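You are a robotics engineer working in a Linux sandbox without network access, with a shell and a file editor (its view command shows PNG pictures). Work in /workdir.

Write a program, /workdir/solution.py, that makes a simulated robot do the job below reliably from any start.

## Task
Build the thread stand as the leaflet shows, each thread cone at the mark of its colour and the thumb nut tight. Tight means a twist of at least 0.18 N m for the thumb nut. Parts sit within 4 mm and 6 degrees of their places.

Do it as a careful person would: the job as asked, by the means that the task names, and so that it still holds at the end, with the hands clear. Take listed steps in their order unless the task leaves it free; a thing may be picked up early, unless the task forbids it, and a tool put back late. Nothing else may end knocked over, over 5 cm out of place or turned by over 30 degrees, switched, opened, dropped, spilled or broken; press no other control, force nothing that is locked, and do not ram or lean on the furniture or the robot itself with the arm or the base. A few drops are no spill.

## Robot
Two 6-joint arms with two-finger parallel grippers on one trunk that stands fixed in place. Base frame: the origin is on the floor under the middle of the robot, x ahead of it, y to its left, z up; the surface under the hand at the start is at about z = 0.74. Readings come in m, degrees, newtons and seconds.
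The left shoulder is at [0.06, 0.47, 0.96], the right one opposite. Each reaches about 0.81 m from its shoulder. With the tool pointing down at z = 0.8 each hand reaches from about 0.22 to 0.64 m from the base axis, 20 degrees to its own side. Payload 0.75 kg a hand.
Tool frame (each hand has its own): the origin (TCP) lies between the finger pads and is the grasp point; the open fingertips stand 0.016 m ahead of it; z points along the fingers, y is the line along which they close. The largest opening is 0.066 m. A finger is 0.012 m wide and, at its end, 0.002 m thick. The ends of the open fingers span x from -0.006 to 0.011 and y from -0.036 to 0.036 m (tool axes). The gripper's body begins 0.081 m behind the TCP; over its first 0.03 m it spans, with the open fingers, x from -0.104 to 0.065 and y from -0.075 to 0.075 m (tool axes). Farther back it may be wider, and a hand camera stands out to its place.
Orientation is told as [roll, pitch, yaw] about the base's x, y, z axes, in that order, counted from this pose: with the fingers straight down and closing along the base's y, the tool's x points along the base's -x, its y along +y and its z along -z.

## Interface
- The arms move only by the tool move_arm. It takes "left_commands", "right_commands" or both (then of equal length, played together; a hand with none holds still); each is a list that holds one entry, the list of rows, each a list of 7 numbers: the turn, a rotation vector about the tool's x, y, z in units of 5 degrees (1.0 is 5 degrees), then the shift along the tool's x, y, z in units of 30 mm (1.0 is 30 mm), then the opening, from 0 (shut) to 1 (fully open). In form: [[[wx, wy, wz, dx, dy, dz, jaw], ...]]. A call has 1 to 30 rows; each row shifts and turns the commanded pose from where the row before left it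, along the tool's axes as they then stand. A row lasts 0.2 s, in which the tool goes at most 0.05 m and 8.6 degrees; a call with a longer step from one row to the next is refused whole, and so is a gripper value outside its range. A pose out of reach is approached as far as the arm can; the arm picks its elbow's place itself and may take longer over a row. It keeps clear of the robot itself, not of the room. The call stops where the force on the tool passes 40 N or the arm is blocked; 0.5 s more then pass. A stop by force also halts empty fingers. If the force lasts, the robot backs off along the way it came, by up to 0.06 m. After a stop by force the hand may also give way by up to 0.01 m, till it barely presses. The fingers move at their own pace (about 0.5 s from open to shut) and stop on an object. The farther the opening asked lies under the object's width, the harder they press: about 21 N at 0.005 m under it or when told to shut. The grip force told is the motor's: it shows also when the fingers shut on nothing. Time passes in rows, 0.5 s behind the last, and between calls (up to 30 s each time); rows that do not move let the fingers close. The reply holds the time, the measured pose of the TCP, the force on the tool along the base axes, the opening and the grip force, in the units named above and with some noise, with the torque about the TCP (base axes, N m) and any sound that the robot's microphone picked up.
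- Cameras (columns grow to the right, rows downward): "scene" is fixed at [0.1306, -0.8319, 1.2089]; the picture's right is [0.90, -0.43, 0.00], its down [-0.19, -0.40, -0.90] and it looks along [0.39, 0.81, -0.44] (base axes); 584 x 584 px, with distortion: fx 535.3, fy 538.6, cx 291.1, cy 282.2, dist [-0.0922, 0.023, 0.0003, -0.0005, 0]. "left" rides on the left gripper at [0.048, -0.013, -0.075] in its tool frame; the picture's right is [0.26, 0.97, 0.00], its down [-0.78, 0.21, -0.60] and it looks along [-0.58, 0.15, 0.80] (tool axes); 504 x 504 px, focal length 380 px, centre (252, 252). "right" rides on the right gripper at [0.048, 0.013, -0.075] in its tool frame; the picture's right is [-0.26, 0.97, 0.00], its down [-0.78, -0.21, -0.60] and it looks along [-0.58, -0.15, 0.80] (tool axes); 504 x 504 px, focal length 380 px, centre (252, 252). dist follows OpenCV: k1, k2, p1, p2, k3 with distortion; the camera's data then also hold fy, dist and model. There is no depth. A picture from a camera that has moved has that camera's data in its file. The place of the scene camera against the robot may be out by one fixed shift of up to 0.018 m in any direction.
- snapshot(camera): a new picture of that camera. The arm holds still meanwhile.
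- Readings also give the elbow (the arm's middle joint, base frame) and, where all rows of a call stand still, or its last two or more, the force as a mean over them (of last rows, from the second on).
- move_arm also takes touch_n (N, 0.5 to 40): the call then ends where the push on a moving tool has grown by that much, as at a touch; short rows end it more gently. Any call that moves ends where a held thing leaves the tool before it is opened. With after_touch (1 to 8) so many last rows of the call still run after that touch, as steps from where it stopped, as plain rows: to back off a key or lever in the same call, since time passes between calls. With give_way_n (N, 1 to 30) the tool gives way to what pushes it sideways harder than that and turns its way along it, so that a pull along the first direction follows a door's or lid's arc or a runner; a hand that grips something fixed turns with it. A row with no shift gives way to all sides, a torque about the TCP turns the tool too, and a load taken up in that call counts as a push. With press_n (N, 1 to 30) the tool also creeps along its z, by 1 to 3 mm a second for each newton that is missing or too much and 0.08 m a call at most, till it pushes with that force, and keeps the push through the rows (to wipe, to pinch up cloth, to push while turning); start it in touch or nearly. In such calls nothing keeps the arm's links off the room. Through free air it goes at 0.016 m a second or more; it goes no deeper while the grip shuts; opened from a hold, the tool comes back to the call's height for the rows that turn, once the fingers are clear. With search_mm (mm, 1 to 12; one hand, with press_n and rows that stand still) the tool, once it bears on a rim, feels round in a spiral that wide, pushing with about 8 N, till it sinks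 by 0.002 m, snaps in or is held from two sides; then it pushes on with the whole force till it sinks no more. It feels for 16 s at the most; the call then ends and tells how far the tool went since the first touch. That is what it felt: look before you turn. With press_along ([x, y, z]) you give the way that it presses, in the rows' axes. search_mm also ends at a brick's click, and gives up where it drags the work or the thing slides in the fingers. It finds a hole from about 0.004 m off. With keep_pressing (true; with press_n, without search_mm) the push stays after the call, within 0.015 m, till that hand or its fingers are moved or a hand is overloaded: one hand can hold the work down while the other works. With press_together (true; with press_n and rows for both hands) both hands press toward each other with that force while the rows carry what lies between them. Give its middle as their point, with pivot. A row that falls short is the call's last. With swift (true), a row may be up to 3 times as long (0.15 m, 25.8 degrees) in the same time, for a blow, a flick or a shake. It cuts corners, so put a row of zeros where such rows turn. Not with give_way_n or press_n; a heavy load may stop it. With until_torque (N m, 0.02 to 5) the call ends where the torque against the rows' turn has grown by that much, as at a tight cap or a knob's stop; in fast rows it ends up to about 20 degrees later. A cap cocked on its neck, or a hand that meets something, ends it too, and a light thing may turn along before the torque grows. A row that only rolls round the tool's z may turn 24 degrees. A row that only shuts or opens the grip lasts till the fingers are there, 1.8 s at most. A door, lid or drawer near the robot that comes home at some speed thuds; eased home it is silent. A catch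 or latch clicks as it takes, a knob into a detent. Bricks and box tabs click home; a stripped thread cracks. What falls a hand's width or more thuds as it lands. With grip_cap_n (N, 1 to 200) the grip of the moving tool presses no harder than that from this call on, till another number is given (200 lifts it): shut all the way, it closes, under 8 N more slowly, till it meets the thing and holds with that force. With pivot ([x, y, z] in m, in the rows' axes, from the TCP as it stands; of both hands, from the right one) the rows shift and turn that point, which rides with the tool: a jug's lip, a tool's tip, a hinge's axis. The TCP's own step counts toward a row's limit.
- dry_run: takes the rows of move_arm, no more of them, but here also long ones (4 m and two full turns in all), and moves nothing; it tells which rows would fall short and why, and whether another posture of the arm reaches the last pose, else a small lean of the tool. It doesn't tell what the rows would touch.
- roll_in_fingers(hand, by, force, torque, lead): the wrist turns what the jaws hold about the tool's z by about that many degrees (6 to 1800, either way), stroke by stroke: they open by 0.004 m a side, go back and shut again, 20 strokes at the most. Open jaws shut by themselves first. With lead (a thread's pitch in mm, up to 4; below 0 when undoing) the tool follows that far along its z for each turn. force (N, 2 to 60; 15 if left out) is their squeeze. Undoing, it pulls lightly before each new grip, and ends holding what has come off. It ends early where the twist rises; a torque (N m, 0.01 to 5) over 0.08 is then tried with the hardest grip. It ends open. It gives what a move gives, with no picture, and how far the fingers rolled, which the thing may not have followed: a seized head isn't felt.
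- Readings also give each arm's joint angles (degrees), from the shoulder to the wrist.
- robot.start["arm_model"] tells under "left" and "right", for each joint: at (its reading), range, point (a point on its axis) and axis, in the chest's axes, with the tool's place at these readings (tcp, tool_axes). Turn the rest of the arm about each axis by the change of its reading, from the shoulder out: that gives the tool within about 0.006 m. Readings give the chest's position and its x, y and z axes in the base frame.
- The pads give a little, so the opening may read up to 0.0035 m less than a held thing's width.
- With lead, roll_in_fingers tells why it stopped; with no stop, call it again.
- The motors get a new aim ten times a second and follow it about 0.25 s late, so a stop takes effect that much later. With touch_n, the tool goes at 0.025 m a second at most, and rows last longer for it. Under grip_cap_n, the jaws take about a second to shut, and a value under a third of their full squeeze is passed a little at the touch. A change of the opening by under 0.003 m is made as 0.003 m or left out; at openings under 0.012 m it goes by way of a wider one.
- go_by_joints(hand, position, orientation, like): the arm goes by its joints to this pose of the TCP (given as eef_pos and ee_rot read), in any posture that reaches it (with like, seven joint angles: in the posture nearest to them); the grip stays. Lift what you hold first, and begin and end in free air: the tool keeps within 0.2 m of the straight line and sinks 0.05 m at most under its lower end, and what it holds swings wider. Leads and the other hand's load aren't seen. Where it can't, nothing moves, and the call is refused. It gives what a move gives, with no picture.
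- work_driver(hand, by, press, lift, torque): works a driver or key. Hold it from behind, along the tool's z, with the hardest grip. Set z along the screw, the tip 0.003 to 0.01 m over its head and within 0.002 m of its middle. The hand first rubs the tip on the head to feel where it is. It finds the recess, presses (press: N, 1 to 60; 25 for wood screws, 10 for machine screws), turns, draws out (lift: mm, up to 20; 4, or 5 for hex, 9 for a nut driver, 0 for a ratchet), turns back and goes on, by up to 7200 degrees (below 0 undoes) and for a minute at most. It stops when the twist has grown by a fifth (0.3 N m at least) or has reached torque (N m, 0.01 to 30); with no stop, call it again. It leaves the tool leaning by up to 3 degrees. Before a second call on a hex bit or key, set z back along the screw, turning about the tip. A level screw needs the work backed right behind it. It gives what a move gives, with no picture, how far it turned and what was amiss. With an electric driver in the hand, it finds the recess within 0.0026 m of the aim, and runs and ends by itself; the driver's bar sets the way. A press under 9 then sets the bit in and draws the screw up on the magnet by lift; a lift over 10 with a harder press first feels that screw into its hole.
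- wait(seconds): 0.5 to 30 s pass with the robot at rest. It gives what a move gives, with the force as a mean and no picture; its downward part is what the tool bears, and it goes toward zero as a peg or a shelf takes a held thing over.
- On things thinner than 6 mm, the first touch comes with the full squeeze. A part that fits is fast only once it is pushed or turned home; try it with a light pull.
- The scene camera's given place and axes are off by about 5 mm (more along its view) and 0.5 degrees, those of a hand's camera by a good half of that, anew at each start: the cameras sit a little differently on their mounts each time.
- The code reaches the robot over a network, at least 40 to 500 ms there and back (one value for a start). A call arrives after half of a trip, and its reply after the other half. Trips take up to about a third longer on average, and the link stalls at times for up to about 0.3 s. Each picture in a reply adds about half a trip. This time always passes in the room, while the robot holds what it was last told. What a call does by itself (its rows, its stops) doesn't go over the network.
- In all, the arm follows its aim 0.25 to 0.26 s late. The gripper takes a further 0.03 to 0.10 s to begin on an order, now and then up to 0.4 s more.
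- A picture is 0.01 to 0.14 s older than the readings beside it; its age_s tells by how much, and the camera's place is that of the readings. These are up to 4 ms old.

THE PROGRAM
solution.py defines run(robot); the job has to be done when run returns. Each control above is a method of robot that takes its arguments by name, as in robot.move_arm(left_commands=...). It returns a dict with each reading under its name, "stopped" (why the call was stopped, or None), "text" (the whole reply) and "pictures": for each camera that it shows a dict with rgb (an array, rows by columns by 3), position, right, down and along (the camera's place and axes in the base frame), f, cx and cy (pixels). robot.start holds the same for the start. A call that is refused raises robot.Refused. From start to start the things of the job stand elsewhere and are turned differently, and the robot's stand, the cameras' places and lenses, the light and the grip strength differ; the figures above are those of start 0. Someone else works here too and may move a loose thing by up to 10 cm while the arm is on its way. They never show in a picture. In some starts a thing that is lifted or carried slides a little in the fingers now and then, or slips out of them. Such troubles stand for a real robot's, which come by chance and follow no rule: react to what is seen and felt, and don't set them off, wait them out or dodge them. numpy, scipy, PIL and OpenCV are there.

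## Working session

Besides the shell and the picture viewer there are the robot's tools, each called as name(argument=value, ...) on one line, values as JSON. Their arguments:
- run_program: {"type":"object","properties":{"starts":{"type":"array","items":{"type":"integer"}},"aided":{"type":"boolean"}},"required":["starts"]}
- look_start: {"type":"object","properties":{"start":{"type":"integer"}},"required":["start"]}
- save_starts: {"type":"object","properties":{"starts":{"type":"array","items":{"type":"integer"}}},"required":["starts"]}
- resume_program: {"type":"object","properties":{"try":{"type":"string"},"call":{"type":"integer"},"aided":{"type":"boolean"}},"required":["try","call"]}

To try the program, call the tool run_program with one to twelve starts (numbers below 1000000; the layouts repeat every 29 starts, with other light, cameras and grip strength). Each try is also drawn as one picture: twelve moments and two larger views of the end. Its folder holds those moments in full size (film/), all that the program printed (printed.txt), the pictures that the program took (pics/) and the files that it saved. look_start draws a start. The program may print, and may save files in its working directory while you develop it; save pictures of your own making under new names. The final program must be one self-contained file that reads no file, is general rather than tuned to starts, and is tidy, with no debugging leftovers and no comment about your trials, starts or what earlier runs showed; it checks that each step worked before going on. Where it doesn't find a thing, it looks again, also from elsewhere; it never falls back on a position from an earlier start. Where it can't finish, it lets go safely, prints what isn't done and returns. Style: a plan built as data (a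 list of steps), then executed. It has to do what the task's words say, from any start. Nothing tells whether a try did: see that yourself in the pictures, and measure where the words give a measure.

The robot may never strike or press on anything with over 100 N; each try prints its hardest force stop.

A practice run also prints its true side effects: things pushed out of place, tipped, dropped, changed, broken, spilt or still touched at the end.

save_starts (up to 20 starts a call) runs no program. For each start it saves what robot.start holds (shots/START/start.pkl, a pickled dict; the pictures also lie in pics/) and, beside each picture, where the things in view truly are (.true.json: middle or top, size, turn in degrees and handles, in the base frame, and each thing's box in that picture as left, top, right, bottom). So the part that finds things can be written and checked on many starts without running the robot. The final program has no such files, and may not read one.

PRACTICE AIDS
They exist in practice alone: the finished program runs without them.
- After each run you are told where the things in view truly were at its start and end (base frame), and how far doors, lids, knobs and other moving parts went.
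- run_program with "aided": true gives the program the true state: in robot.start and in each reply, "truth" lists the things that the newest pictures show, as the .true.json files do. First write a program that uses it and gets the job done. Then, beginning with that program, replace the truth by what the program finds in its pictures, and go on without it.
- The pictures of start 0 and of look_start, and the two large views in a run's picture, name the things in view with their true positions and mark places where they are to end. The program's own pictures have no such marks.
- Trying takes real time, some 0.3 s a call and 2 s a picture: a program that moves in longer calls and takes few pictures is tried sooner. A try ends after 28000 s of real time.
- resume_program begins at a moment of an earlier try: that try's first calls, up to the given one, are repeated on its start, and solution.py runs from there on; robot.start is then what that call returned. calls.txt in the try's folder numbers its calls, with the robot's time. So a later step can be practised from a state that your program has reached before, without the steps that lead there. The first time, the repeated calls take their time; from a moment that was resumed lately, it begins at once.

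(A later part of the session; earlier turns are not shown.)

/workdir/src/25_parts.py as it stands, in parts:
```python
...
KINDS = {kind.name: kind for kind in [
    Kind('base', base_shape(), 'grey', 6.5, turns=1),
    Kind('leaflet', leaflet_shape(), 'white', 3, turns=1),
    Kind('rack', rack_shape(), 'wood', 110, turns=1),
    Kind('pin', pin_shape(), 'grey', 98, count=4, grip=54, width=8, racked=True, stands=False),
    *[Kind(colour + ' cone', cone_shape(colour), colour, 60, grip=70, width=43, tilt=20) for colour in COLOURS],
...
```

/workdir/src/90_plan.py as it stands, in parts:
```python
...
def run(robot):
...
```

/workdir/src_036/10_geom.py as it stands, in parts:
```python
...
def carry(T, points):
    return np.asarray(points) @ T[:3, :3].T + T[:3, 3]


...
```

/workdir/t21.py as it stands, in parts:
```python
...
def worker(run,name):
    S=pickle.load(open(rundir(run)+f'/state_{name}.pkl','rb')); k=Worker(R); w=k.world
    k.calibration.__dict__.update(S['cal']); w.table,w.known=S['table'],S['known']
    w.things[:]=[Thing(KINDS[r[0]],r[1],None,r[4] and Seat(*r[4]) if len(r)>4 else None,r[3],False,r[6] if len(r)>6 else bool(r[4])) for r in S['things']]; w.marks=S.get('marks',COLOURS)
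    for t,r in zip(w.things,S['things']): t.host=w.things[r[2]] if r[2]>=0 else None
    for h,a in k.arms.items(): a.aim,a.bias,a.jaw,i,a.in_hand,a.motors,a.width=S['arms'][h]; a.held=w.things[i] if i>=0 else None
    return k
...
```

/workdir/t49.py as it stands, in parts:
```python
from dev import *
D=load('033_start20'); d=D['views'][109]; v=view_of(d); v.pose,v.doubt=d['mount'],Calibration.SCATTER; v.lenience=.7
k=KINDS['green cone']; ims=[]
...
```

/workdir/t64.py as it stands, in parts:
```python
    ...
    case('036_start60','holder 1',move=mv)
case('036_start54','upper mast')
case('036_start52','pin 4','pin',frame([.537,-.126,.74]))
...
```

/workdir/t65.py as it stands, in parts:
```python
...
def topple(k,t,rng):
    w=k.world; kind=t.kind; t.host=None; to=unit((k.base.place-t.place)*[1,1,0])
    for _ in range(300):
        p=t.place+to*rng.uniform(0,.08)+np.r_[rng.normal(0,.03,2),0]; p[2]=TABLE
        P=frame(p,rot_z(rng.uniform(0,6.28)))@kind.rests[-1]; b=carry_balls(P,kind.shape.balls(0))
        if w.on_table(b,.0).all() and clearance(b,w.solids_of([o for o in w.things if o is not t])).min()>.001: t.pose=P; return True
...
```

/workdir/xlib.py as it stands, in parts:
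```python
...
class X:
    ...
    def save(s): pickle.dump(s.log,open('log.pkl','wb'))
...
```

```bash
cd /workdir && cat src/10_geom.py src/15_kin.py src/20_shape.py src/25_parts.py
```

```text
from collections import namedtuple
from contextlib import suppress
from copy import copy
from dataclasses import dataclass
from itertools import islice, permutations, product
from operator import itemgetter

import cv2
import numpy as np
from scipy.spatial import ConvexHull
from scipy.spatial.transform import Rotation

# ------------------------------------------------------------------ geometry

MM, DEG = 1e-3, np.pi / 180
UP = np.array([0.0, 0.0, 1.0])
TABLE, TABLE_SIZE = 0.74, np.array([0.545, 1.2])
FINGERS_DOWN = np.diag([-1.0, 1.0, -1.0])
norm, inv, first = np.linalg.norm, np.linalg.inv, itemgetter(0)


def unit(v):
    return v / np.maximum(norm(v, axis=-1, keepdims=True), 1e-12)


def turn(vector):
    return cv2.Rodrigues(np.array(vector, float))[0]


def turn_of(R):
    return Rotation.from_matrix(R).as_rotvec()


def rot_y(a):
    c, s = np.cos(a), np.sin(a)
    return np.array([[c, 0, s], [0, 1, 0], [-s, 0, c]])


def rot_z(a):
    c, s = np.cos(a), np.sin(a)
    return np.array([[c, -s, 0], [s, c, 0], [0, 0, 1]])


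def frame(p=(0, 0, 0), R=np.eye(3)):
    T = np.eye(4)
    T[:3, :3], T[:3, 3] = R, p
    return T


def carry(T, points):
    return np.asarray(points) @ T[:3, :3].T + T[:3, 3]


def carry_balls(T, balls):
    return np.c_[carry(T, balls[:, :3]), balls[:, 3]]


def nudged(T, x):
    """T shifted by x[:3] and turned about its own origin by x[3:], in the outer axes."""
    return frame(T[:3, 3] + x[:3], turn(x[3:6]) @ T[:3, :3])


def gap(A, B):
    """The nudge that takes A to B."""
    return np.r_[B[:3, 3] - A[:3, 3], turn_of(B[:3, :3] @ A[:3, :3].T)]


def apart(A, B):
    """How unlike two poses are, in metres."""
    return norm(gap(A, B) * [1, 1, 1, 0.1, 0.1, 0.1])


def raised(T, height):
    return frame(T[:3, 3] + UP * height, T[:3, :3])


def yaw_of(T):
    return np.arctan2(-T[0, 1], T[1, 1])


def levelled(T, z=TABLE):
    return frame([*T[:2, 3], z], rot_z(yaw_of(T)))


def laid(p, axis):
    """A pose at p whose z runs along an axis and whose y is level."""
    return frame(p, rot_z(np.arctan2(axis[1], axis[0])) @ rot_y(np.arccos(unit(axis)[2])))


def cells(xs, ys, z):
    return np.stack(np.broadcast_arrays(xs[:, None], ys, z), -1).reshape(-1, 3)


def wrap(a, period=2 * np.pi):
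    return (a + period / 2) % period - period / 2


def skew(v):
    return np.array([[0, -v[2], v[1]], [v[2], 0, -v[0]], [-v[1], v[0], 0]])


def lever(arm):
    """Maps a nudge at one point to the nudge at a point `arm` away from it."""
    return np.block([[np.eye(3), -skew(arm)], [np.zeros((3, 3)), np.eye(3)]])


def spread(xy, z, lean, yaw):
    """Covariance of a pose from its deviations in mm and degrees."""
    return np.diag(np.array([xy * MM, xy * MM, z * MM, lean * DEG, lean * DEG, yaw * DEG]) ** 2)


# ------------------------------------------------------------------ the robot's build

SIDE = {'left': 1, 'right': -1}
LINKS = np.array([[0, 0, 0], [0.0596, 0, 0.3], [0, 0, 0.3], [0, 0, 0], [0, 0, 0.1997], [0, 0, 0]])
LIMITS = np.array([[-175, 175], [-104, 70], [2, 178], [-175, 175], [-105, 126], [-175, 175]]) * DEG
STIFFNESS = np.array([43.0, 265.0, 227.0, 10.0, 37.0, 10.0])      # N m a radian
PLAY = np.array([0.25, 0.5, 0.38, 0.1, 0.12, 0.18]) * DEG         # lag of each joint from friction
REACH = 0.594                                                     # shoulder to wrist
FULL_OPENING = 0.066
FOCAL, SIZE = 379.6, 504                                          # of the hands' cameras, in pixels
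PAD = np.array([2.0, 0.0, 8.0]) * MM                              # where a part's axis passes the pads
JOINT_LEVERS = np.array([0.5, 0.3, 0.25, 0.2, 0.2, 0.25])         # metres of way counted for a radian


def shoulder(hand):
    return np.array([0.06, 0.47 * SIDE[hand], 0.96])


def camera_mount(hand):
    s = SIDE[hand]
    axes = [[0.2556 * s, 0.9668, 0], [-0.776, 0.2052 * s, -0.5965], [-0.5767, 0.1525 * s, 0.8026]]
    return frame([0.048, -0.0128 * s, -0.075], Rotation.from_matrix(np.transpose(axes)).as_matrix())


def forward(hand, q):
    """The tool's pose, and each joint's place and axis."""
    p, R, places, axes = shoulder(hand), np.eye(3), [], []
    for i, (angle, link) in enumerate(zip(q, LINKS)):
        rolls = i in (0, 3, 5)
        places.append(p)
        axes.append(R[:, 2 if rolls else 1])
        R = R @ (rot_z(angle) if rolls else rot_y(angle))
        p = p + R @ link
    return frame(p, R), np.array(places), np.array(axes)


def jacobian(hand, q):
    T, places, axes = forward(hand, q)
    return np.c_[np.cross(axes, T[:3, 3] - places), axes].T


def wrist_of(hand, T):
    return T[:3, 3] - LINKS[4, 2] * T[:3, 2] - shoulder(hand)


def joints_for(hand, T):
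    w = wrist_of(hand, T)
    upper, lower, bend = norm(LINKS[1]), LINKS[2, 2], np.arctan2(LINKS[1, 0], LINKS[1, 2])
    elbow = np.arccos(np.clip((w @ w - upper ** 2 - lower ** 2) / (2 * upper * lower), -1, 1))
    q1 = np.arctan2(w[1], w[0])
    q2 = np.arctan2(norm(w[:2]), w[2]) - bend - np.arctan2(lower * np.sin(elbow), upper + lower * np.cos(elbow))
    M = (rot_z(q1) @ rot_y(q2 + elbow + bend)).T @ T[:3, :3]
    return np.array([q1, q2, elbow + bend, np.arctan2(M[1, 2], M[0, 2]),
                     np.arccos(np.clip(M[2, 2], -1, 1)), np.arctan2(M[2, 1], -M[2, 0])])


def read_pose(reply, hand):
    R = Rotation.from_euler('xyz', reply[hand + '_ee_rot'], degrees=True).as_matrix()
    return frame(reply[hand + '_eef_pos'], R @ FINGERS_DOWN)


def finger_hulls(width):
    """Corners of the convex pieces of both fingers, in the tool's frame."""
    wedge = [(x, y, 16) for x in (-1.6, 8.2) for y in (0, 1.9)]
    wedge += [(x, y, -50) for x in (-25.2, 22.2) for y in (6.4, 28.6)]
    heel = [(x, y, z) for y in (8, 23.3)
            for x, z in ((29.8, -50.5), (30.9, -58), (28.9, -61), (0, -80), (0, -45))]
    return [(np.array(hull) * MM + [0, width / 2, 0]) * [1, side, 1]
            for side in (1, -1) for hull in (wedge, heel)]


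def finger_mask(mount, width):
    """The pixels of a hand's picture that its fingers cover, with a margin."""
    mask = np.zeros((SIZE, SIZE), np.uint8)
    for hull in finger_hulls(width):
        q = carry(inv(mount), hull)
        uv = q[:, :2] / np.maximum(q[:, 2:], 3 * MM) * FOCAL + (SIZE - 1) / 2
        cv2.fillConvexPoly(mask, cv2.convexHull(np.int32(np.round(uv))), 1)
    return cv2.dilate(mask, cv2.getStructuringElement(cv2.MORPH_ELLIPSE, (11, 11))) > 0


def weight_torques(hand, q):
    """What the links' weight does to each joint, N m."""
    T, places, axes = forward(hand, q)
    centres = [(places[1] + places[2]) / 2, (places[2] + places[4]) / 2, places[4] + 0.07 * T[:3, 2]]
    torques = np.zeros(6)
    for centre, weight, last in zip(centres, (5.0, 5.0, 5.5), (1, 2, 4)):
        moments = np.cross(centre - places[:last + 1], -weight * UP)
        torques[:last + 1] += (moments * axes[:last + 1]).sum(1)
    return torques


def tool_pose(p, azimuth, tilt):
    """The tool at p, its fingers leaning from straight down by `tilt` toward `azimuth`."""
    return frame(p, rot_z(azimuth) @ rot_y(-tilt) @ FINGERS_DOWN)


def bearing(hand, p):
    return np.arctan2(*(p - shoulder(hand))[1::-1])


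def in_range(q, margin):
    return (q > LIMITS[:, 0] + margin).all() and (q < LIMITS[:, 1] - margin).all() and q[4] > 2.3 * margin


def reachable(hand, T, slack=0):
    """Joint angles for a pose that the arm takes with some ease (or, with a slack of 1, just takes), else None."""
    if norm(wrist_of(hand, T)) > REACH + 6 * MM * slack:
        return None
    q = joints_for(hand, T)
    return q if in_range(q, (6 - 3 * slack) * DEG) and abs(q[3]) < (80 + 10 * slack) * DEG else None


def body_balls(width):
    """Balls (x, y, z, radius) that fill the gripper with a little to spare, in the tool's frame."""
    balls = []
    for wedge in finger_hulls(width)[::2]:
        balls += [(*(a + (b - a) * t), 0.002 + 0.003 * t) for a, b in zip(wedge[:4], wedge[4:])
                  for t in (0, 0.12, 0.25, 0.4, 0.6, 0.8, 1, 1.25)]
    balls += [(x, y, -0.093, 0.017) for x in (-0.008, 0.018) for y in np.linspace(-0.063, 0.063, 7)]
    balls += [(0.051, y, -0.085, 0.02) for y in (-0.014, 0.014)]
    balls += [(x, y, -0.115, 0.028) for x in (-0.05, -0.083) for y in (-0.012, 0.012)]
    return np.array(balls + [(0, 0, z, 0.045) for z in (-0.13, -0.165, -0.2)])


def arm_balls(hand, q, tool_balls):
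    T, places, _ = forward(hand, q)
    forearm = places[4] + np.linspace(0.15, 1, 6)[:, None] * (places[2] - places[4])
    return np.r_[carry_balls(T, tool_balls), np.c_[forearm, np.full(6, 0.045)]]


# ------------------------------------------------------------------ edge models

def circle(radius, z, x=0.0, y=0.0, n=32):
    a = (np.arange(n) + 0.5) * 2 * np.pi / n
    return np.c_[x + radius * np.cos(a), y + radius * np.sin(a), np.full(n, z)]


def oblong(dx, dy, z, x=0.0, y=0.0):
    return np.array([[x + a * dx / 2, y + b * dy / 2, z]
                     for a, b in ((1, 1), (-1, 1), (-1, -1), (1, -1))])


Solid = namedtuple('Solid', 'pose half round')


def box(least, most):
    least, most = np.array(least), np.array(most)
    return Solid(frame((least + most) / 2), (most - least) / 2, False)


def clearance(balls, solids):
    """For each ball (x, y, z, radius), the room between it and the nearest box or cylinder."""
    room = np.full(len(balls), 0.1)
    least, most = balls[:, :3].min(0) - 0.1, balls[:, :3].max(0) + 0.1
    for pose, half, round_ in solids:
        extent = abs(pose[:3, :3]) @ half
        if (pose[:3, 3] + extent > least).all() and (pose[:3, 3] - extent < most).all():
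            p = abs((balls[:, :3] - pose[:3, 3]) @ pose[:3, :3])
            d = np.c_[np.hypot(p[:, 0], p[:, 1]), p[:, 2]] - half[1:] if round_ else p - half
            room = np.minimum(room, norm(np.maximum(d, 0), axis=1) + np.minimum(d.max(1), 0) - balls[:, 3])
    return room


class Shape:
    """Points on the edges of a part, and the convex blocks that hide them; built in mm."""

    def __init__(self, pitch=2.0):
        self.pitch, self.blocks, self.solids = pitch, [], []
        self.data, self.paint = np.zeros((0, 18)), np.zeros(0, 'U8')

    def edge(self, a, b, face1, face2, out, paint, limb=False, sunk=0.0):
        n = max(1, round(norm(b - a) / self.pitch))
        points = a + (np.arange(n)[:, None] + 0.5) / n * (b - a)
        rest = np.r_[unit(b - a), face1, face2, out, limb, sunk * MM, norm(b - a) / n * MM]
        self.data = np.r_[self.data, np.c_[points * MM, np.tile(rest, (n, 1))]]
        self.paint = np.r_[self.paint, [paint] * n]

    def block(self, low, high, paint, edges='bst'):
        """A convex block between two outlines.

        `edges` names those that show: b(ottom), s(ide), t(op), or T for a rounded top edge.
        """
        low2, high2 = np.roll(low, -1, 0), np.roll(high, -1, 0)
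        sides = unit(np.cross(low2 - low, high - low))
        for i, side in enumerate(sides):
            if 'b' in edges:
                self.edge(low[i], low2[i], side, -UP, side - UP, paint)
            if 't' in edges.lower():
                self.edge(high[i], high2[i], side, UP, side + UP, paint, limb='T' in edges)
            if 's' in edges:
                self.edge(low[i], high[i], side, sides[i - 1], side + sides[i - 1], paint,
                          limb=len(low) > 8)
        faces = np.r_[sides, [UP, -UP]]
        self.blocks.append((faces, (faces * np.r_[low, high[:1], low[:1]]).sum(1) * MM))
        least, most = np.r_[low, high].min(0) * MM, np.r_[low, high].max(0) * MM
        self.solids.append(Solid(frame((least + most) / 2), (most - least) / 2, len(low) > 8))
        return self

    def hull(self, corners, paint):
        """A convex block around some corners, of which only the silhouette shows."""
        hull = ConvexHull(corners)
        faces = hull.equations[:, :3]
        for i, (ends, neighbours) in enumerate(zip(hull.simplices, hull.neighbors)):
            for k, j in enumerate(neighbours):
                if i < j and faces[i] @ faces[j] < 0.995:
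                    self.edge(*corners[np.delete(ends, k)], faces[i], faces[j], faces[i] + faces[j], paint, True)
        self.blocks.append((faces, -hull.equations[:, 3] * MM))
        return self

    def mark(self, outline, paint, inside=True, sunk=0.0):
        """An outline on an upward face, with `paint` inside it or around it."""
        for a, b in zip(outline, np.roll(outline, -1, 0)):
            out = unit(np.cross(b - a, UP)) * (1 if inside else -1)
            self.edge(a, b, UP, UP, out, paint, sunk=sunk)
        return self

    def add(self, other, pose):
        """Takes in another shape at a pose."""
        R, data = pose[:3, :3], other.data.copy()
        data[:, :15] = (data[:, :15].reshape(-1, 5, 3) @ R.T).reshape(-1, 15)
        data[:, :3] += pose[:3, 3]
        self.data, self.paint = np.r_[self.data, data], np.r_[self.paint, other.paint]
        self.blocks += [(faces @ R.T, offsets + faces @ R.T @ pose[:3, 3]) for faces, offsets in other.blocks]
        self.solids += other.solids_at(pose)
        return self

    def solids_at(self, pose):
        return [Solid(pose @ s.pose, s.half, s.round) for s in self.solids]

    def balls(self, radius=2 * MM):
        """Small balls over the part's edges, to test it against other things."""
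        points = self.data[:, :3]
        points = points[np.unique(np.round(points / (9 * MM)), axis=0, return_index=True)[1]]
        return np.c_[points, np.full(len(points), radius)]

    def hides(self, eye, points):
        ray = points - eye
        hidden = np.zeros(len(points), bool)
        least, most = self.data[:, :3].min(0), self.data[:, :3].max(0)
        near = norm(np.cross(unit(ray), (least + most) / 2 - eye), axis=1) < norm(most - least) / 2 + 0.01
        for faces, offsets in self.blocks if near.any() else ():
            rate = ray[near] @ faces.T
            t = (offsets - 0.1 * MM - faces @ eye) / np.where(abs(rate) < 1e-12, 1e-12, rate)
            enter = np.where(rate < 0, t, 0).max(1)
            leave = np.where(rate < 0, 1, t).min(1)
            hidden[near] |= enter < np.minimum(leave, 1)
        return hidden

    def seen_from(self, eye):
        """Indices of the edge points that an eye (in the part's frame) sees."""
        sight = unit(eye - self.data[:, :3])
        one, two = ((sight * self.data[:, i:i + 3]).sum(1) for i in (6, 9))
        shown = np.where(self.data[:, 15] > 0, one * two < 0, np.maximum(one, two) > 0.03)
        index = np.flatnonzero(shown)
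        return index[~self.hides(eye, self.data[index, :3] + self.data[index, 16:17] * UP)]


# ------------------------------------------------------------------ the parts (mm, z up from the foot)

COLOURS = ('blue', 'orange', 'red', 'green')
BOSSES = [(-12.0, 74.0 * (1.5 - i)) for i in range(4)]
BOSS_TOP, SOCKET, SOCKET_TOP = 31.8, (46.0, 0.0), 56.0
RACK_HOLES = [('pin', 97.5, 5.3), ('pin', 62.5, 5.3), ('pin', 27.5, 5.3), ('pin', -7.5, 5.3),
              ('upper mast', -47.5, 9.65), ('lower mast', -92.5, 12.7)]
RACK_FLOOR, GUIDE_BAR, LEAFLET_LEAN = 6.0, 9.9, 30 * DEG
ABOUT_THE_BAR = frame([-0.116, 0, 0], rot_z(np.pi))      # turns the guide arm end for end


def base_shape():
    shape = Shape(2.5).block(oblong(135, 299.5, 0), oblong(135, 299.5, 11), 'grey', 'T')
    shape.solids = [box((-0.0675, -0.15, -0.02), (0.0675, 0.15, 0.007))]      # fingertips may touch its top
    for x, y in BOSSES:
        shape.block(circle(11.95, 12, x, y), circle(11.95, BOSS_TOP, x, y), 'grey')
        shape.mark(circle(6.15, BOSS_TOP, x, y, 16), 'grey', inside=False)
        shape.mark(circle(4, BOSS_TOP - 1.8, x, y, 16), 'any', sunk=1.8)
        shape.mark(oblong(13.55, 57.7, 12, -55.1, y), 'white', inside=False)
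    shape.block(oblong(30, 30, 12, *SOCKET), oblong(30, 30, SOCKET_TOP, *SOCKET), 'grey')
    shape.mark(oblong(19.9, 19.9, SOCKET_TOP, *SOCKET), 'grey', inside=False)
    shape.mark(oblong(15.9, 15.9, SOCKET_TOP - 2, *SOCKET), 'any', sunk=2)
    return shape.mark(oblong(18.2, 290.2, 12, -55), 'white')


def rack_shape():
    shape = Shape(3).block(oblong(44, 235, 0), oblong(44, 235, 30), 'wood', 't')
    shape.solids = [box((-0.022, -0.1175, 0), (0.022, 0.1175, 0.025))]
    for _, y, radius in RACK_HOLES:
        shape.mark(circle(radius, 30, 0, y, 16), 'wood', inside=False)
    return shape


def rack_holes():
    """Each slender part's name and its pose in the rack."""
    return [(name, frame(np.array([0, y, RACK_FLOOR]) * MM)) for name, y, _ in RACK_HOLES]


def leaflet_shape():
    """A leaning board on the y axis, and the prop behind it."""
    board = Shape(6).block(oblong(0.4, 420.4, 0), oblong(0.4, 420.4, 300.3), 'white')
    shape = Shape().add(board, frame(5 * MM * UP, rot_y(LEAFLET_LEAN)))
    shape.solids += [box((x, -0.21, 0), (0.19, 0.21, x / np.tan(LEAFLET_LEAN))) for x in np.arange(0.005, 0.16, 0.029)]
    return shape


def pin_shape():
    shape = Shape(1.5).block(circle(4, 1, n=16), circle(4, 99, n=16), 'any', 'bsT')
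    return shape.mark(circle(3, 100, n=12), 'any')


def plate_shape():
    shape = Shape().block(circle(28, 0.2), circle(28, 8), 'black', 'bsT')
    return shape.mark(circle(25.55, 9), 'grey').mark(circle(7, 9, n=16), 'grey', inside=False)


def holder_shape():
    shape = Shape().block(circle(14.6, 0), circle(13, 29.5), 'white', 'bsT')
    shape.block(circle(13, 29.5), circle(9.1, 38), 'white', 'st')
    return shape.mark(circle(4.6, 38, n=16), 'white', inside=False)


def cone_shape(colour):
    shape = Shape(2.5).block(circle(19, 0), circle(19, 11), 'any', '')
    shape.block(circle(25.9, 11), circle(19.3, 96.8), colour, 'bsT')
    shape.block(circle(12, 100.4), circle(11.7, 110), 'white')
    return shape.mark(circle(8.85, 110), 'white', inside=False)


def lower_mast_shape():
    shape = Shape(1.5).block(oblong(15.5, 15.5, 0), oblong(15.5, 15.5, 95), 'any', 'bs')
    shape.block(oblong(21, 21, 95), oblong(21, 21, 135), 'black')
    return shape.mark(oblong(12, 12, 133.2), 'black', sunk=1.8)


def upper_mast_shape():
    shape = Shape(1.5).block(oblong(11.5, 11.5, 0), oblong(11.5, 11.5, 93), 'any', 'bs')
    shape.block(oblong(20, 20, 93), oblong(20, 20, 97), 'black')
    shape.block(oblong(11.5, 11.5, 97), oblong(11.5, 11.5, 119), 'any', 'bsT')
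    return shape.block(circle(2.9, 119, n=16), circle(2.9, 132.6, n=16), 'any', 'sT')


def guide_shape():
    shape = Shape(2.5).block(oblong(14.1, 244.2, 0, -58), oblong(14.1, 244.2, GUIDE_BAR, -58), 'white')
    shape.block(oblong(39, 13.8, 0, -31.5), oblong(39, 13.8, GUIDE_BAR, -31.5), 'white', 'bT')
    shape.block(oblong(24.2, 24.2, 0), oblong(24.2, 24.2, 22), 'white').mark(oblong(12, 12, 22), 'white', False)
    for _, y in BOSSES:
        shape.mark(circle(5.85, 10.1, -58, y, 16), 'white', inside=False)
    return shape


def nut_shape():
    shape = Shape(1.5).block(circle(7, 0), circle(7, 5.5), 'black', '')
    shape.block(circle(15.15, 5.5), circle(15.15, 14), 'black', 'bsT')
    return shape.mark(circle(3.1, 14.7, n=16), 'black', inside=False)


@dataclass
class Kind:
    name: str
    shape: Shape
    paint: str
    level: float             # a height at which it shows this paint
    turns: int = 0           # how many turns about its axis look alike; 0 for a round part
    count: int = 1
    grip: float = 0.0        # the height at which it is gripped
    width: float = 0.0       # its width there
    racked: bool = False     # whether it comes in the rack
    stands: bool = True      # whether it may be stood on the table
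    tilt: float = 28.0       # how far the hand should lean at most while it fits the part

    @property
    def top(self):
        return self.shape.data[:, 2].max()

    @property
    def rests(self):
        """Its poses on a level surface: upright if it stands, and lying along x if it can fall over."""
        rests, profile = [np.eye(4)] * self.stands, self.shape.data[:, [0, 2]]
        if self.top > np.ptp(profile[:, 0]):
            hull = ConvexHull(profile)
            longest = np.argmax(np.ptp(profile[hull.simplices, 1], axis=1) * hull.equations[:, 0])
            _, lean, offset = hull.equations[longest]
            rests.append(frame(-offset * UP, rot_y(np.pi / 2 + np.arcsin(lean))))
        return rests


KINDS = {kind.name: kind for kind in [
    Kind('base', base_shape(), 'grey', 6.5, turns=1),
    Kind('leaflet', leaflet_shape(), 'white', 3, turns=1),
    Kind('rack', rack_shape(), 'wood', 110, turns=1),
    Kind('pin', pin_shape(), 'grey', 98, count=4, grip=54, width=8, racked=True, stands=False),
    *[Kind(colour + ' cone', cone_shape(colour), colour, 60, grip=70, width=43, tilt=20) for colour in COLOURS],
    Kind('guide arm', guide_shape(), 'white', 9.5, turns=1, grip=11.5, width=24),
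    Kind('plate', plate_shape(), 'grey', 7.5, count=4, grip=4, width=56),
    Kind('holder', holder_shape(), 'white', 25, count=4, grip=17, width=27),
    Kind('lower mast', lower_mast_shape(), 'black', 128, turns=4, grip=116, width=21, racked=True),
    Kind('upper mast', upper_mast_shape(), 'black', 96, turns=4, grip=109, width=11.5, racked=True, stands=False),
    Kind('thumb nut', nut_shape(), 'black', 11, grip=12, width=30, tilt=10),
]}
```

```bash
cd /workdir && cat src/45_arm.py src/50_world.py src/90_plan.py; cat mock.py
```

```text
# ------------------------------------------------------------------ moving an arm

class Trouble(Exception):
    """A step did not work; it may be tried again."""


FAULTS = (Trouble, ValueError, IndexError, cv2.error)      # the last three come of readings that make no sense


class Arm:
    """One arm, moved in true (calibrated) terms, with its sag and friction allowed for."""

    def __init__(self, robot, hand, calibration):
        self.robot, self.hand, self.calibration = robot, hand, calibration
        self.jaw, self.held, self.in_hand = 1.0, None, None
        self.home = joints_for(hand, tool_pose([0.3, 0.45 * SIDE[hand], 1.05], 0, 0))
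        self.read(robot.start)
        self.aim, self.bias = self.motors, np.zeros(6)

    def read(self, reply):
        self.reply, self.width = reply, reply[self.hand + '_width']
        self.motors = joints_for(self.hand, read_pose(reply, self.hand))

    @property
    def pose(self):
        return self.calibration.tool(self.hand, self.motors)

    @property
    def q(self):
        return joints_for(self.hand, self.pose)

    @property
    def part(self):
        """The pose of what the fingers hold."""
        return self.pose @ self.in_hand

    @property
    def empty(self):
        return self.width < 2 * MM

    def balls(self, width=None):
        """The gripper and what it holds, as balls in the tool's frame."""
        balls = body_balls(max(self.width, self.jaw * FULL_OPENING) if width is None or self.held else width)
        return np.r_[balls, carry_balls(self.in_hand, self.held.kind.shape.balls())] if self.held else balls

    def to_motors(self, q):
        return self.calibration.motors(self.hand, forward(self.hand, q)[0])

    def aims(self, path, wrench=np.zeros(6)):
        """Motor aims that take the true joints along a path, pushing with `wrench` at the TCP."""
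        aims, reached, lead = [], self.motors, np.zeros(6)
        for q, load in zip(path, np.broadcast_to(wrench, (len(path), 6))):
            q = self.to_motors(q)
            moving = abs(q - reached) > 0.05 * DEG
            lead = np.where(moving, PLAY * np.sign(q - reached), lead)
            reached = np.where(moving, q, reached)
            torques = jacobian(self.hand, q).T @ load - weight_torques(self.hand, q)
            aims.append(reached + lead + self.bias + torques / STIFFNESS)
        return aims

    def rows(self, aims, splits=None):
        """The rows of move_arm for a list of aims, and the aim that each row ends at."""
        rows, ends, at = [], [], self.aim
        for aim in aims:
            T0 = forward(self.hand, at)[0]
            step = gap(T0, forward(self.hand, aim)[0])
            n = splits or int(max(norm(step[:3]) / 0.04, max(norm(step[3:]), *abs(aim - at) / 1.5) / (7 * DEG))) + 1
            for k in range(1, n + 1):
                ends.append(at + (aim - at) * k / n)
                T1 = forward(self.hand, ends[-1])[0]
                d, T0 = inv(T0) @ T1, T1
                rows.append(np.r_[turn_of(d[:3, :3]) / (5 * DEG), d[:3, 3] / 0.03, self.jaw].tolist())
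            at = aim
        return rows, ends

    def note(self, reply, aim):
        """Takes in the reply to a call that should have ended at `aim`."""
        self.read(reply)
        self.aim = self.motors.copy() if reply['stopped'] else aim

    def take(self, reply, aim):
        self.note(reply, aim)
        if reply['stopped']:
            raise Trouble(f"the {self.hand} arm was stopped: {reply['stopped']}")
        if 'out of reach' in reply['text']:
            self.aim = self.aims([self.q])[0]
            self.renew()
            raise Trouble(f'the {self.hand} arm was at the end of its reach')

    def send(self, aims):
        rows, ends = self.rows(aims)
        for i in range(0, len(rows), 30):
            reply = self.robot.move_arm(**{self.hand + '_commands': [rows[i:i + 30]]})
            self.take(reply, ends[i:i + 30][-1])

    def follow(self, path, free=True, wrench=np.zeros(6)):
        """Goes along a path of true joint angles. In free air it learns from what it falls short."""
        goal = self.to_motors(path[-1])
        asked = abs(goal - self.motors) > 0.05 * DEG
        self.send(self.aims(path, wrench))
        if free:
            self.bias = np.clip(self.bias + 0.6 * asked * (goal - self.motors), -4 * DEG, 4 * DEG)
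            self.bias /= max(1, norm(jacobian(self.hand, goal) @ self.bias * [1, 1, 1, 0.2, 0.2, 0.2]) / 0.018)

    def go_by_joints(self, motors):
        """From any posture to these motor angles; this also tells exactly what is commanded."""
        T = forward(self.hand, motors)[0]
        like = np.insert(motors / DEG * ([-1, 1, 1, -1, 1, -1] if self.hand == 'left' else 1), 2, 0)
        angles = Rotation.from_matrix(T[:3, :3] @ FINGERS_DOWN).as_euler('xyz', degrees=True)
        self.note(self.robot.go_by_joints(hand=self.hand, position=T[:3, 3].tolist(),
                                          orientation=angles.tolist(), like=like.tolist()), motors)

    def renew(self):
        """Commands the present aim outright: over many rows the commanded pose creeps away from it."""
        self.bias = np.clip(self.bias, -0.7 * DEG, 0.7 * DEG)
        with suppress(self.robot.Refused):
            self.go_by_joints(self.aim)

    def eased(self, pose):
        """Joint angles for a pose. If it is a little too far off, the tool leans about the foot of what it holds."""
        pivot = frame(self.in_hand[:3, 3] if self.held else PAD)
        for _ in range(25):
            wrist, q = wrist_of(self.hand, pose), joints_for(self.hand, pose)
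            if norm(wrist) < REACH + 6 * MM and in_range(q, DEG):
                return q
            pose = nudged(pose @ pivot, np.r_[0, 0, 0, unit(np.cross(pose[:3, 2], wrist)) * 0.4 * DEG]) @ inv(pivot)
        raise Trouble(f"out of the {self.hand} arm's reach")

    def line(self, goal, step=10 * MM, **options):
        """Takes the tool along a straight line."""
        start, move = self.pose, gap(self.pose, goal)
        n = int(max(norm(move[:3]) / step, norm(move[3:]) / (4 * DEG))) + 1
        self.follow([self.eased(nudged(start, move * k / n)) for k in range(1, n + 1)], **options)

    def settle(self, goal, point=(0, 0, 0), within=0.9 * MM, height=1.5 * MM, lean=0.8 * DEG, tries=10):
        """Brings a point that rides with the tool to its place, in the end by the wrist alone."""
        goal = forward(self.hand, self.eased(goal))[0]
        for _ in range(tries):
            pose = self.pose
            shift = lever(pose[:3, :3] @ point)
            miss = np.r_[carry(goal, point) - carry(pose, point), gap(pose, goal)[3:]]
            if norm(miss[:2]) < within and abs(miss[2]) < height and norm(miss[3:]) < lean:
                break
            weights = 1 / np.r_[within / 5, within / 5, height / 2, [lean / 2] * 3]
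            J = weights[:, None] * (shift @ jacobian(self.hand, self.q))
            ease = np.diag((np.array([0.1, 0.12, 0.12, 0.6, 0.6, 1.0]) * DEG) ** -2.0)
            if norm(miss[:3]) > 3 * MM or abs(miss[2]) > height or norm(miss[3:]) > lean:
                ease = ease / 100
            step = np.linalg.solve(J.T @ J + ease, J.T @ (weights * miss))
            if abs(step).max() < 12 * DEG:
                self.follow([self.q + step])
            else:
                self.line(goal)
        return norm((carry(goal, point) - carry(self.pose, point))[:2])

    def grip(self, width):
        self.jaw = float(np.clip(width / FULL_OPENING, 0, 1))
        self.take(self.robot.move_arm(**{self.hand + '_commands': [[[0.0] * 6 + [self.jaw]] * 3]}), self.aim)

    def grips(self, kind):
        """Whether the fingers stand as they do on a part of this kind."""
        return abs(self.width - (kind.width - 1.2) * MM) < 3.5 * MM

    def roll(self, angle, **options):
        """Turns the last joint alone; gives the torque against the turn, or None if that or a slip ended it."""
        n = int(abs(angle) / (12 * DEG)) + 1
        rows = [[0.0, 0.0, angle / n / (5 * DEG), 0.0, 0.0, 0.0, self.jaw]] * n
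        reply = self.robot.move_arm(**{self.hand + '_commands': [rows]}, **options)
        if any(cause in (reply['stopped'] or '') for cause in ('torque', 'left the tool')):
            return self.note(reply, self.aim)
        self.take(reply, self.aim + np.eye(6)[5] * angle)
        return -np.sign(angle) * self.pose[:3, 2] @ reply[self.hand + '_torque']

    def push(self, poses, force):
        """Takes the held part through some poses while it is pushed down along its axis."""
        tools = [pose @ inv(self.in_hand) for pose in poses]
        wrench = np.r_[-UP, np.cross(tools[-1][:3, :3] @ self.in_hand[:3, 3], -UP)]
        self.follow([self.eased(tool) for tool in tools], False, np.reshape(force, (-1, 1)) * wrench)

    def look(self):
        picture = self.robot.snapshot(camera=self.hand)['pictures'][self.hand]
        axes = Rotation.from_matrix(np.transpose([picture[k] for k in ('right', 'down', 'along')]))
        tool = frame(picture['position'], axes.as_matrix()) @ inv(camera_mount(self.hand))
        self.motors = joints_for(self.hand, tool)
        blind = finger_mask(self.calibration.mount(self.hand), self.width)
        return self.calibration.place(View(picture, self.hand, self.motors, blind))

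# ------------------------------------------------------------------ the table, and ways through it

TRUNK = Shape(100).block(oblong(700, 1600, 0, -155), oblong(700, 1600, 830, -155), 'any')     # with 20 mm to spare
TABLE_TOP = box((-1, -1, 0), (1.5, 1, TABLE - 5 * MM))


@dataclass(eq=False)
class Thing:
    kind: Kind
    pose: np.ndarray
    host: object = None      # the rack or the base, if it sits in one
    seat: object = None      # the place in the stand that it was brought to
    held: bool = False
    lost: bool = False
    fitted: bool = False     # whether it was seen to sit at its seat

    @property
    def place(self):
        return self.pose[:3, 3]

    @property
    def upright(self):
        return self.pose[2, 2] > 0.97 and self.place[2] < TABLE + 7 * MM

    @property
    def loose(self):
        return self.kind.width > 0 and not self.host and not self.held


class World:
    """What stands where, and collision-free ways for the arms."""

    def __init__(self):
        self.things, self.table, self.marks, self.known = [], None, None, False

    def all(self, name):
        return [thing for thing in self.things if thing.kind.name == name]

    def one(self, name):
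        return self.all(name)[0]

    def group(self, thing):
        """A thing and all that sits in it."""
        return [other for other in self.things if thing in (other, other.host)]

    def holes_for(self, kind):
        """The poses of a slender part in the rack."""
        return [rack.pose @ hole for rack in self.all('rack') for name, hole in rack_holes() if name == kind.name]

    def host_at(self, kind, pose):
        """The rack, if a part with this pose stands in it."""
        if kind.racked and pose[2, 2] > 0.9 and pose[2, 3] < TABLE + 0.02:
            rack = self.one('rack')
            return rack if (abs(carry(inv(rack.pose), pose[:3, 3])[:2]) < [0.015, 0.11]).all() else None

    def shape_of(self, thing):
        shape = Shape()
        for member in self.group(thing):
            shape.add(member.kind.shape, inv(thing.pose) @ member.pose)
        return shape

    def shift(self, thing, pose):
        move = pose @ inv(thing.pose)
        for member in self.group(thing):
            member.pose = move @ member.pose

    def solids_of(self, things):
        return [solid for thing in things if not thing.held for solid in thing.kind.shape.solids_at(thing.pose)]

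    def solids(self, skip=()):
        """All that an arm could hit. Until the parts are known, the room that they may take counts too."""
        solids = [TABLE_TOP, *(TRUNK.solids if TRUNK not in skip else [])]
        if not self.known:
            solids += [box((0, -1, 0), (1, 1, 0.89))]
        if not self.all('leaflet'):
            solids += [box((0.52, -0.25, 0), (1, 0.36, 1.02))]
        return solids + self.walls() + self.solids_of(thing for thing in self.things if thing not in skip)

    def walls(self, margin=0.0):
        back = self.one('base').place[0] + 0.27 if self.all('base') else 0.67
        back, left = (back, 0.59) if self.table is None else self.table[1]
        return [box((back - margin, -1, 0), (2, 1, 2)), box((-1, left - margin, 0), (2, 2, 2))]

    def on_table(self, points, margin=0.0):
        least, most = self.table
        return ((points[..., :2] > least + margin) & (points[..., :2] < most - margin)).all(-1)

    def room(self, hand, path, balls, skip=()):
        """The least clearance of the arm at each point of a path."""
        every = np.concatenate([arm_balls(hand, q, balls) for q in path])
        return clearance(every, self.solids(skip)).reshape(len(path), -1).min(1)

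    def route(self, arm, goal):
        """A path from where the arm is to the joint angles `goal`, slow where room is scarce."""
        hand, balls, start = arm.hand, arm.balls(), arm.q
        ends = [forward(hand, q)[0] for q in (start, goal)]

        def rise(T, height):
            """The way straight up from T, drawing in where the reach runs out."""
            way = []
            for dz in np.arange(height - T[2, 3], 0.004, -0.02)[::-1]:
                up = raised(T, dz)
                w = wrist_of(hand, up)
                up[:2, 3] -= unit(w[:2]) * max(0, norm(w[:2]) - np.sqrt(REACH ** 2 - w[2] ** 2))
                way.append(joints_for(hand, up))
                way[-1][4] = min(way[-1][4], LIMITS[4, 1] - 7 * DEG)
            return way

        lowest, best = min(T[2, 3] for T in ends), (np.inf,)
        for height, via in [(h, []) for h in (0, lowest + 0.03, 0.9, 0.94, 0.98, 1.02, 1.06, 1.11, 1.16)] + \
                           [(h, [arm.home]) for h in (0.94, 1.0, 1.06, 1.14)]:
            corners = [start, *rise(ends[0], height), *via, *rise(ends[1], height)[::-1], goal]
            path = [start] + [a + (b - a) * t for a, b in zip(corners, corners[1:])
                              for t in np.linspace(0, 1, int(abs(b - a) @ JOINT_LEVERS / 0.012) + 2)[1:]]
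            way = np.r_[0, np.cumsum(abs(np.diff(path, axis=0)) @ JOINT_LEVERS)]
            if way[-1] < best[0] and all(in_range(q, 4 * DEG) for q in corners[1:-1]):
                room = self.room(hand, path, balls)
                tools = np.array([forward(hand, q)[0] for q in path])
                low = ramp((tools[1:, 2, :3] @ balls[:, :3].T).min(1) + tools[1:, 2, 3], TABLE + 0.12, TABLE + 0.1)
                cost = np.diff(way) @ (1 + 300 * np.exp(-room[1:] / (4.5 * MM)))
                cost += 3 * low @ norm(np.diff(tools[:, :2, 3], axis=0), axis=1)
                if cost < best[0] and room.min() > min(2 * MM, room[0] - 2 * MM, room[-1] - 2 * MM):
                    best = cost, room, way, path
        if best[0] == np.inf:
            raise Trouble(f'no free way for the {hand} arm')
        _, room, way, path = best
        rows = np.r_[0, np.cumsum(np.diff(way) / np.clip(room[1:], 0.012, 0.035 if arm.held else 0.05))]
        ticks = np.linspace(0, rows[-1], int(rows[-1]) + 2)[1:]
        return list(np.transpose([np.interp(ticks, rows, joint) for joint in np.transpose(path)])) + [goal]

    def go(self, arm, pose):
        arm.follow(self.route(arm, arm.eased(pose)))

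    def go_home(self, arm):
        if abs(arm.q - arm.home).max() > 5 * DEG:
            arm.follow(self.route(arm, arm.home))

    def screens(self, skip=()):
        return [(TRUNK, np.eye(4))] + [(t.kind.shape, t.pose) for t in self.things if t not in skip]

    def viewpoints(self, arm, target, distance, rng, steep=65 * DEG, skip=(), count=150):
        """Free poses of the tool from which its camera sees a point, the most fitting first."""
        hand, mount, found = arm.hand, camera_mount(arm.hand), []
        for _ in range(count):
            swing, tilt = rng.uniform(-70, 70) * DEG, rng.uniform(-40, 45) * DEG
            far = distance * rng.uniform(0.9, 1.5)
            T = tool_pose(target, bearing(hand, target) + swing, tilt)
            sight = T[:3, :3] @ mount[:3, :3] @ unit(np.array([0, -0.27, 1]))
            T[:3, 3] -= T[:3, :3] @ mount[:3, 3] + sight * far
            q = reachable(hand, T)
            if q is not None and T[0, 3] > 0.21:
                cost = 2 * abs(np.arcsin(-sight[2]) - steep) + 2 * far / distance + 0.3 * abs(swing)
                found.append((cost + rng.uniform(0, 0.5), T, q))
        balls = arm.balls(FULL_OPENING)
        for _, T, q in sorted(found, key=first):
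            eye = (T @ mount)[:3, 3]
            if self.room(hand, [q], balls)[0] > 0.015 and not any(
                    shape.hides(carry(inv(pose), eye), carry(inv(pose), target[None]))[0]
                    for shape, pose in self.screens(skip)):
                yield T



# ------------------------------------------------------------------ the job

class Worker(Fitter):
    def look_around(self):
        for arm in self.arms.values():
            arm.go_by_joints(arm.home)
        for arm in self.arms.values():
            self.watch.calibrate(arm, 6)
        self.watch.survey()

    def lay_out(self, name):
        """Passes a part to the right hand while the table between the arms is still free."""
        thing = self.world.one(name)
        self.empty_hands()
        for _ in range(4):
            if thing.place[1] < -0.15 or norm((thing.place - shoulder('right'))[:2]) < 0.64:
                return
            self.set_aside([thing])
        raise Trouble(f'the {name} cannot be passed to the right hand')

    def give_up(self):
        """Puts down what is held and draws the hands back, as far as that goes."""
        for arm, _ in product(self.arms.values(), range(3)):
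            with suppress(*FAULTS, self.robot.Refused):
                self.check_grip(arm)
                if arm.held:
                    self.set_down(arm)
                self.world.go_home(arm)


Step = namedtuple('Step', 'words action arguments')

PLAN = [
    Step('find the parts', Worker.look_around, ()),
    *[Step(f'lay out the {name}', Worker.lay_out, (name,)) for name in ('guide arm', 'thumb nut')],
    Step('slide the base within reach', Worker.bring_base, ()),
    *[Step(f'pin {boss + 1}', Worker.mount, ('pin', boss)) for boss in (0, 1, 2, 3)],
    *[Step(f'plate {boss + 1}', Worker.mount, ('plate', boss)) for boss in (0, 1, 2, 3)],
    *[Step(f'holder {boss + 1}', Worker.mount, ('holder', boss)) for boss in (3, 2, 1, 0)],
    *[Step(f'cone {boss + 1}', Worker.mount, ('cone', boss)) for boss in (3, 2, 1, 0)],
    Step('lower mast', Worker.mount, ('lower mast',)),
    Step('upper mast', Worker.mount, ('upper mast',)),
    Step('guide arm', Worker.mount, ('guide arm',)),
    Step('thumb nut', Worker.screw_on, ('thumb nut',)),
    Step('hands clear', Worker.stand_clear, ()),
]
TRIES = 9


def carry_out(worker, step):
    """Tries a step until it has worked; tells whether it has."""
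    for _ in range(TRIES):
        try:
            worker.recover()
            step.action(worker, *step.arguments)
            return True
        except (*FAULTS, worker.robot.Refused) as trouble:
            print(f'{step.words}: {trouble}')
    return False


def run(robot):
    worker = Worker(robot)
    for done, step in enumerate(PLAN):
        if not carry_out(worker, step):
            worker.give_up()
            print('Not done: ' + ', '.join(step.words for step in PLAN[done:]) + '.')
            return
    print('The thread stand is built.')
"""kinematic mock of the plan, with noise and chaos"""
from dev import *
import dev,t21,traceback
from t21 import worker
EV=[]; VERB=[False]; RNG=[np.random.default_rng(0)]; NOISE=[0]; CHAOS=[0]
def ev(*a):
    EV.append(' '.join(map(str,a)))
    if VERB[0]: print('   ',EV[-1],flush=True)
def rn(*s): return RNG[0].normal(size=len(s))*np.array(s)*NOISE[0]
def follow(s,path,free=True,wrench=None):
    k=K[0]; s.motors=s.to_motors(path[-1]); s.aim=s.motors
    if not in_range(path[-1],1*DEG) or norm(wrist_of(s.hand,forward(s.hand,path[-1])[0]))>.604: ev('RANGE',path[-1]/DEG)
    if CHAOS[0] and len(path)>2 and RNG[0].random()<CHAOS[0]:
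        s.motors=s.aim=s.to_motors(path[len(path)//2]); ev('chaos stop'); raise Trouble('chaos')
def grip(s,width):
    s.jaw=float(np.clip(width/FULL_OPENING,0,1)); s.width=width
    if width and s.held: ev('PRINT jaws opened on',s.held.kind.name)
    if width==0:
        p=carry(s.pose,PAD); w=K[0].world
        t=min((t for t in w.things if t.kind.width),key=lambda t:norm(carry(t.pose,UP*t.kind.grip*MM)-p)) if not s.held else s.held
        s.width=(t.kind.width-1.2)*MM if s.held or norm(carry(t.pose,UP*t.kind.grip*MM)-p)<.035 and not 'boss' in TAG else .0225
TAG=[]
_tb=Hauler.take_boss
def tb(s,*a):
    TAG.append('boss')
    try: return _tb(s,*a)
    finally: TAG.clear()
Hauler.take_boss=tb
def settle(s,goal,*a,**k): s.follow([s.eased(goal)]); return 0
Arm.follow,Arm.grip,Arm.settle,Arm.look,Arm.renew=follow,grip,settle,lambda s:None,lambda s:None
_ready=Handler.ready
def ready(s,arm):
    if arm.held: ev('PRINT ready while holding')
    _ready(s,arm)
Handler.ready=ready
def fit(s,view,thing,*a):
    if thing.upright: s.world.shift(thing,nudged(levelled(thing.pose),np.r_[rn(1.5,1.5,0)*MM,rn(0,0,.5)*DEG]*(.3 if thing.kind.name=='base' else 1)))
    return True
Watch.fit=fit; Watch.fit_alone=lambda *a:True
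def fit_held(s,v,arm):
    if not hasattr(arm.held,'n') or arm.held.n!=len([e for e in EV if e[:4]=='pick']):
        arm.held.n=len([e for e in EV if e[:4]=='pick'])
        arm.in_hand=frame(PAD,rot_y(rn(3)[0]*DEG))@frame(-PAD)@arm.in_hand@frame(UP*-abs(rn(3)[0])*MM)
    arm.held.pose=arm.part; return True
Watch.fit_held=fit_held; Watch.calibrate=lambda *a:None
def search(s,t): t.lost=False; ev('search',t.kind.name)
Watch.search=search
def drag(s,way):
    end=way[-1] if RNG[0].random()>.25*NOISE[0] else way[len(way)//2]
    for h,a in s.arms.items(): a.follow([joints_for(h,end@inv(way[0])@a.pose)])
    s.world.shift(s.base,nudged(end,np.r_[rn(4,4,0)*MM,rn(0,0,2.5)*DEG])); ev('drag',(s.base.place/MM).round())
Hauler.drag=drag
def sink(s,arm,pose,start,end): arm.line(raised(pose,end)@inv(arm.in_hand))
Fitter.sink=sink
def screw(s,name):
    nut=s.world.one(name)
    if not nut.host:
        arm=s.start_nut(nut,seat_for(name)); arm.line(raised(arm.pose,.025))
    s.return_to_nut(nut)
for i,st in enumerate(PLAN):
    if st.words=='thumb nut': PLAN[i]=st._replace(action=screw)
_pick=Handler.pick
def pick(s,thing,way,tool):
    ev('pick',thing.kind.name,way[0][0],round(way[1]/DEG),(thing.place[:2]/MM).round()); return _pick(s,thing,way,tool)
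Handler.pick=pick
_put=Handler.put_down
def put(s,arm,pose): ev('put',(pose[:2,3]/MM).round()); return _put(s,arm,pose)
Handler.put_down=put
K=[None]
class Ref(Exception): pass
t21.R.Refused=Ref
dev.print=lambda *a,**k: ev('PRINT',*a) if not k else __builtins__.print(*a,**k) if hasattr(__builtins__,'print') else __builtins__['print'](*a,**k)
def play(k,first=1,label='',last=99):
    K[0]=k; EV.clear(); t0=time.time(); ok=True; dev.TRIES=6 if CHAOS[0] else 3
    for a in k.arms.values(): a.motors=a.aim=a.home.copy() if not a.held else a.motors
    for st in PLAN[first:last]:
        try: ok=carry_out(k,st)
        except Exception: ev('PRINT',traceback.format_exc()); ok=False
        if not ok: break
    picks=[e.split() for e in EV if e.startswith('pick')]
    steep=[e[5:] for e in EV if e.startswith('pick') and int(e.split('[')[0].split()[-1])>35]
    print(label,'OK' if ok else 'FAILED '+st.words,'%.0fs'%(time.time()-t0),'picks',len(picks),'steep',steep,sorted(set(e for e in EV if e[:5] in('PRINT','RANGE') and not e.endswith('chaos'))),flush=True)
    return ok
def shuffle(k,rng):
    w=k.world; w.things[0].pose=nudged(w.things[0].pose,np.r_[rng.uniform(-.01,.01,2),0,0,0,rng.uniform(-4,4)*DEG])
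    for t in w.things:
        if t.loose:
            for _ in range(300):
                p=frame(t.place+np.r_[rng.uniform(-.12,.12,2),0],rot_z(yaw_of(t.pose)+rng.uniform(-.5,.5)))
                b=carry_balls(p,t.kind.shape.balls(0))
                if w.on_table(b,.01).all() and clearance(b,w.solids_of([o for o in w.things if o is not t])).min()>.015 and min(norm((p[:3,3]-shoulder(h))[:2]) for h in SIDE)<.66: t.pose=p; break
if __name__=='__main__':
    np.set_printoptions(precision=1); seed0=0
    for a in sys.argv[1:]:
        if a=='-v': VERB[0]=True; continue
        if a[:2]=='-n': NOISE[0]=1; seed0=int(a[2:] or 0); continue
        if a=='-c': CHAOS[0]=.02; continue
        run,_,seed=a.partition(':'); k=worker(run,'s1'); RNG[0]=np.random.default_rng(seed0)
        if seed: shuffle(k,np.random.default_rng(int(seed)))
        play(k,1,a)
```

```bash
cd /workdir && cat > t66.py <<'EOF'
"""draw the failing toppled cones from above"""
from t65 import *
from PIL import Image, ImageDraw
def case(run,name,state='s16',what='cone'):
    k=worker(run,state)
    todo=[t for t in k.world.things if what in t.kind.name and not t.seat]
    rng=np.random.default_rng(int(run.split('start')[1]))
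    for j in rng.permutation(len(todo))[:2]:
        k2=cp.deepcopy(k,{id(x):x for x in KINDS.values()}); t=k2.world.things[k.world.things.index(todo[j])]
        if topple(k2,t,rng) and name in t.kind.name: return k2,t
CASES=[('035_start35','orange'),('035_start45','green'),('035_start48','green'),('033_start20','orange'),('035_start51','orange'),('036_start54','blue'),('036_start55','green'),('034_start56','green')]
def top(k,t):
    im=Image.new('RGB',(400,400),'white'); d=ImageDraw.Draw(im)
    f=lambda p:(200-(p[1]-.25)*600,400-(p[0]-.2)*600)
    a,b=k.world.table; d.rectangle([f(b),f(a)],outline='gray')
    for o in k.world.things:
        for p in carry(o.pose,o.kind.shape.data[::2,:3]): d.point(f(p),fill=o.kind.name.split()[0] if 'cone' in o.kind.name else 'black')
    return im
if __name__=='__main__':
    S=Image.new('RGB',(1600,800))
    for i,(r,n) in enumerate(CASES):
        k,t=case(r,n); S.paste(top(k,t),(400*(i%4),400*(i//4)))
    S.save('v/a.png')
EOF
OMP_NUM_THREADS=1 python t66.py
```

```text
(no output)
```

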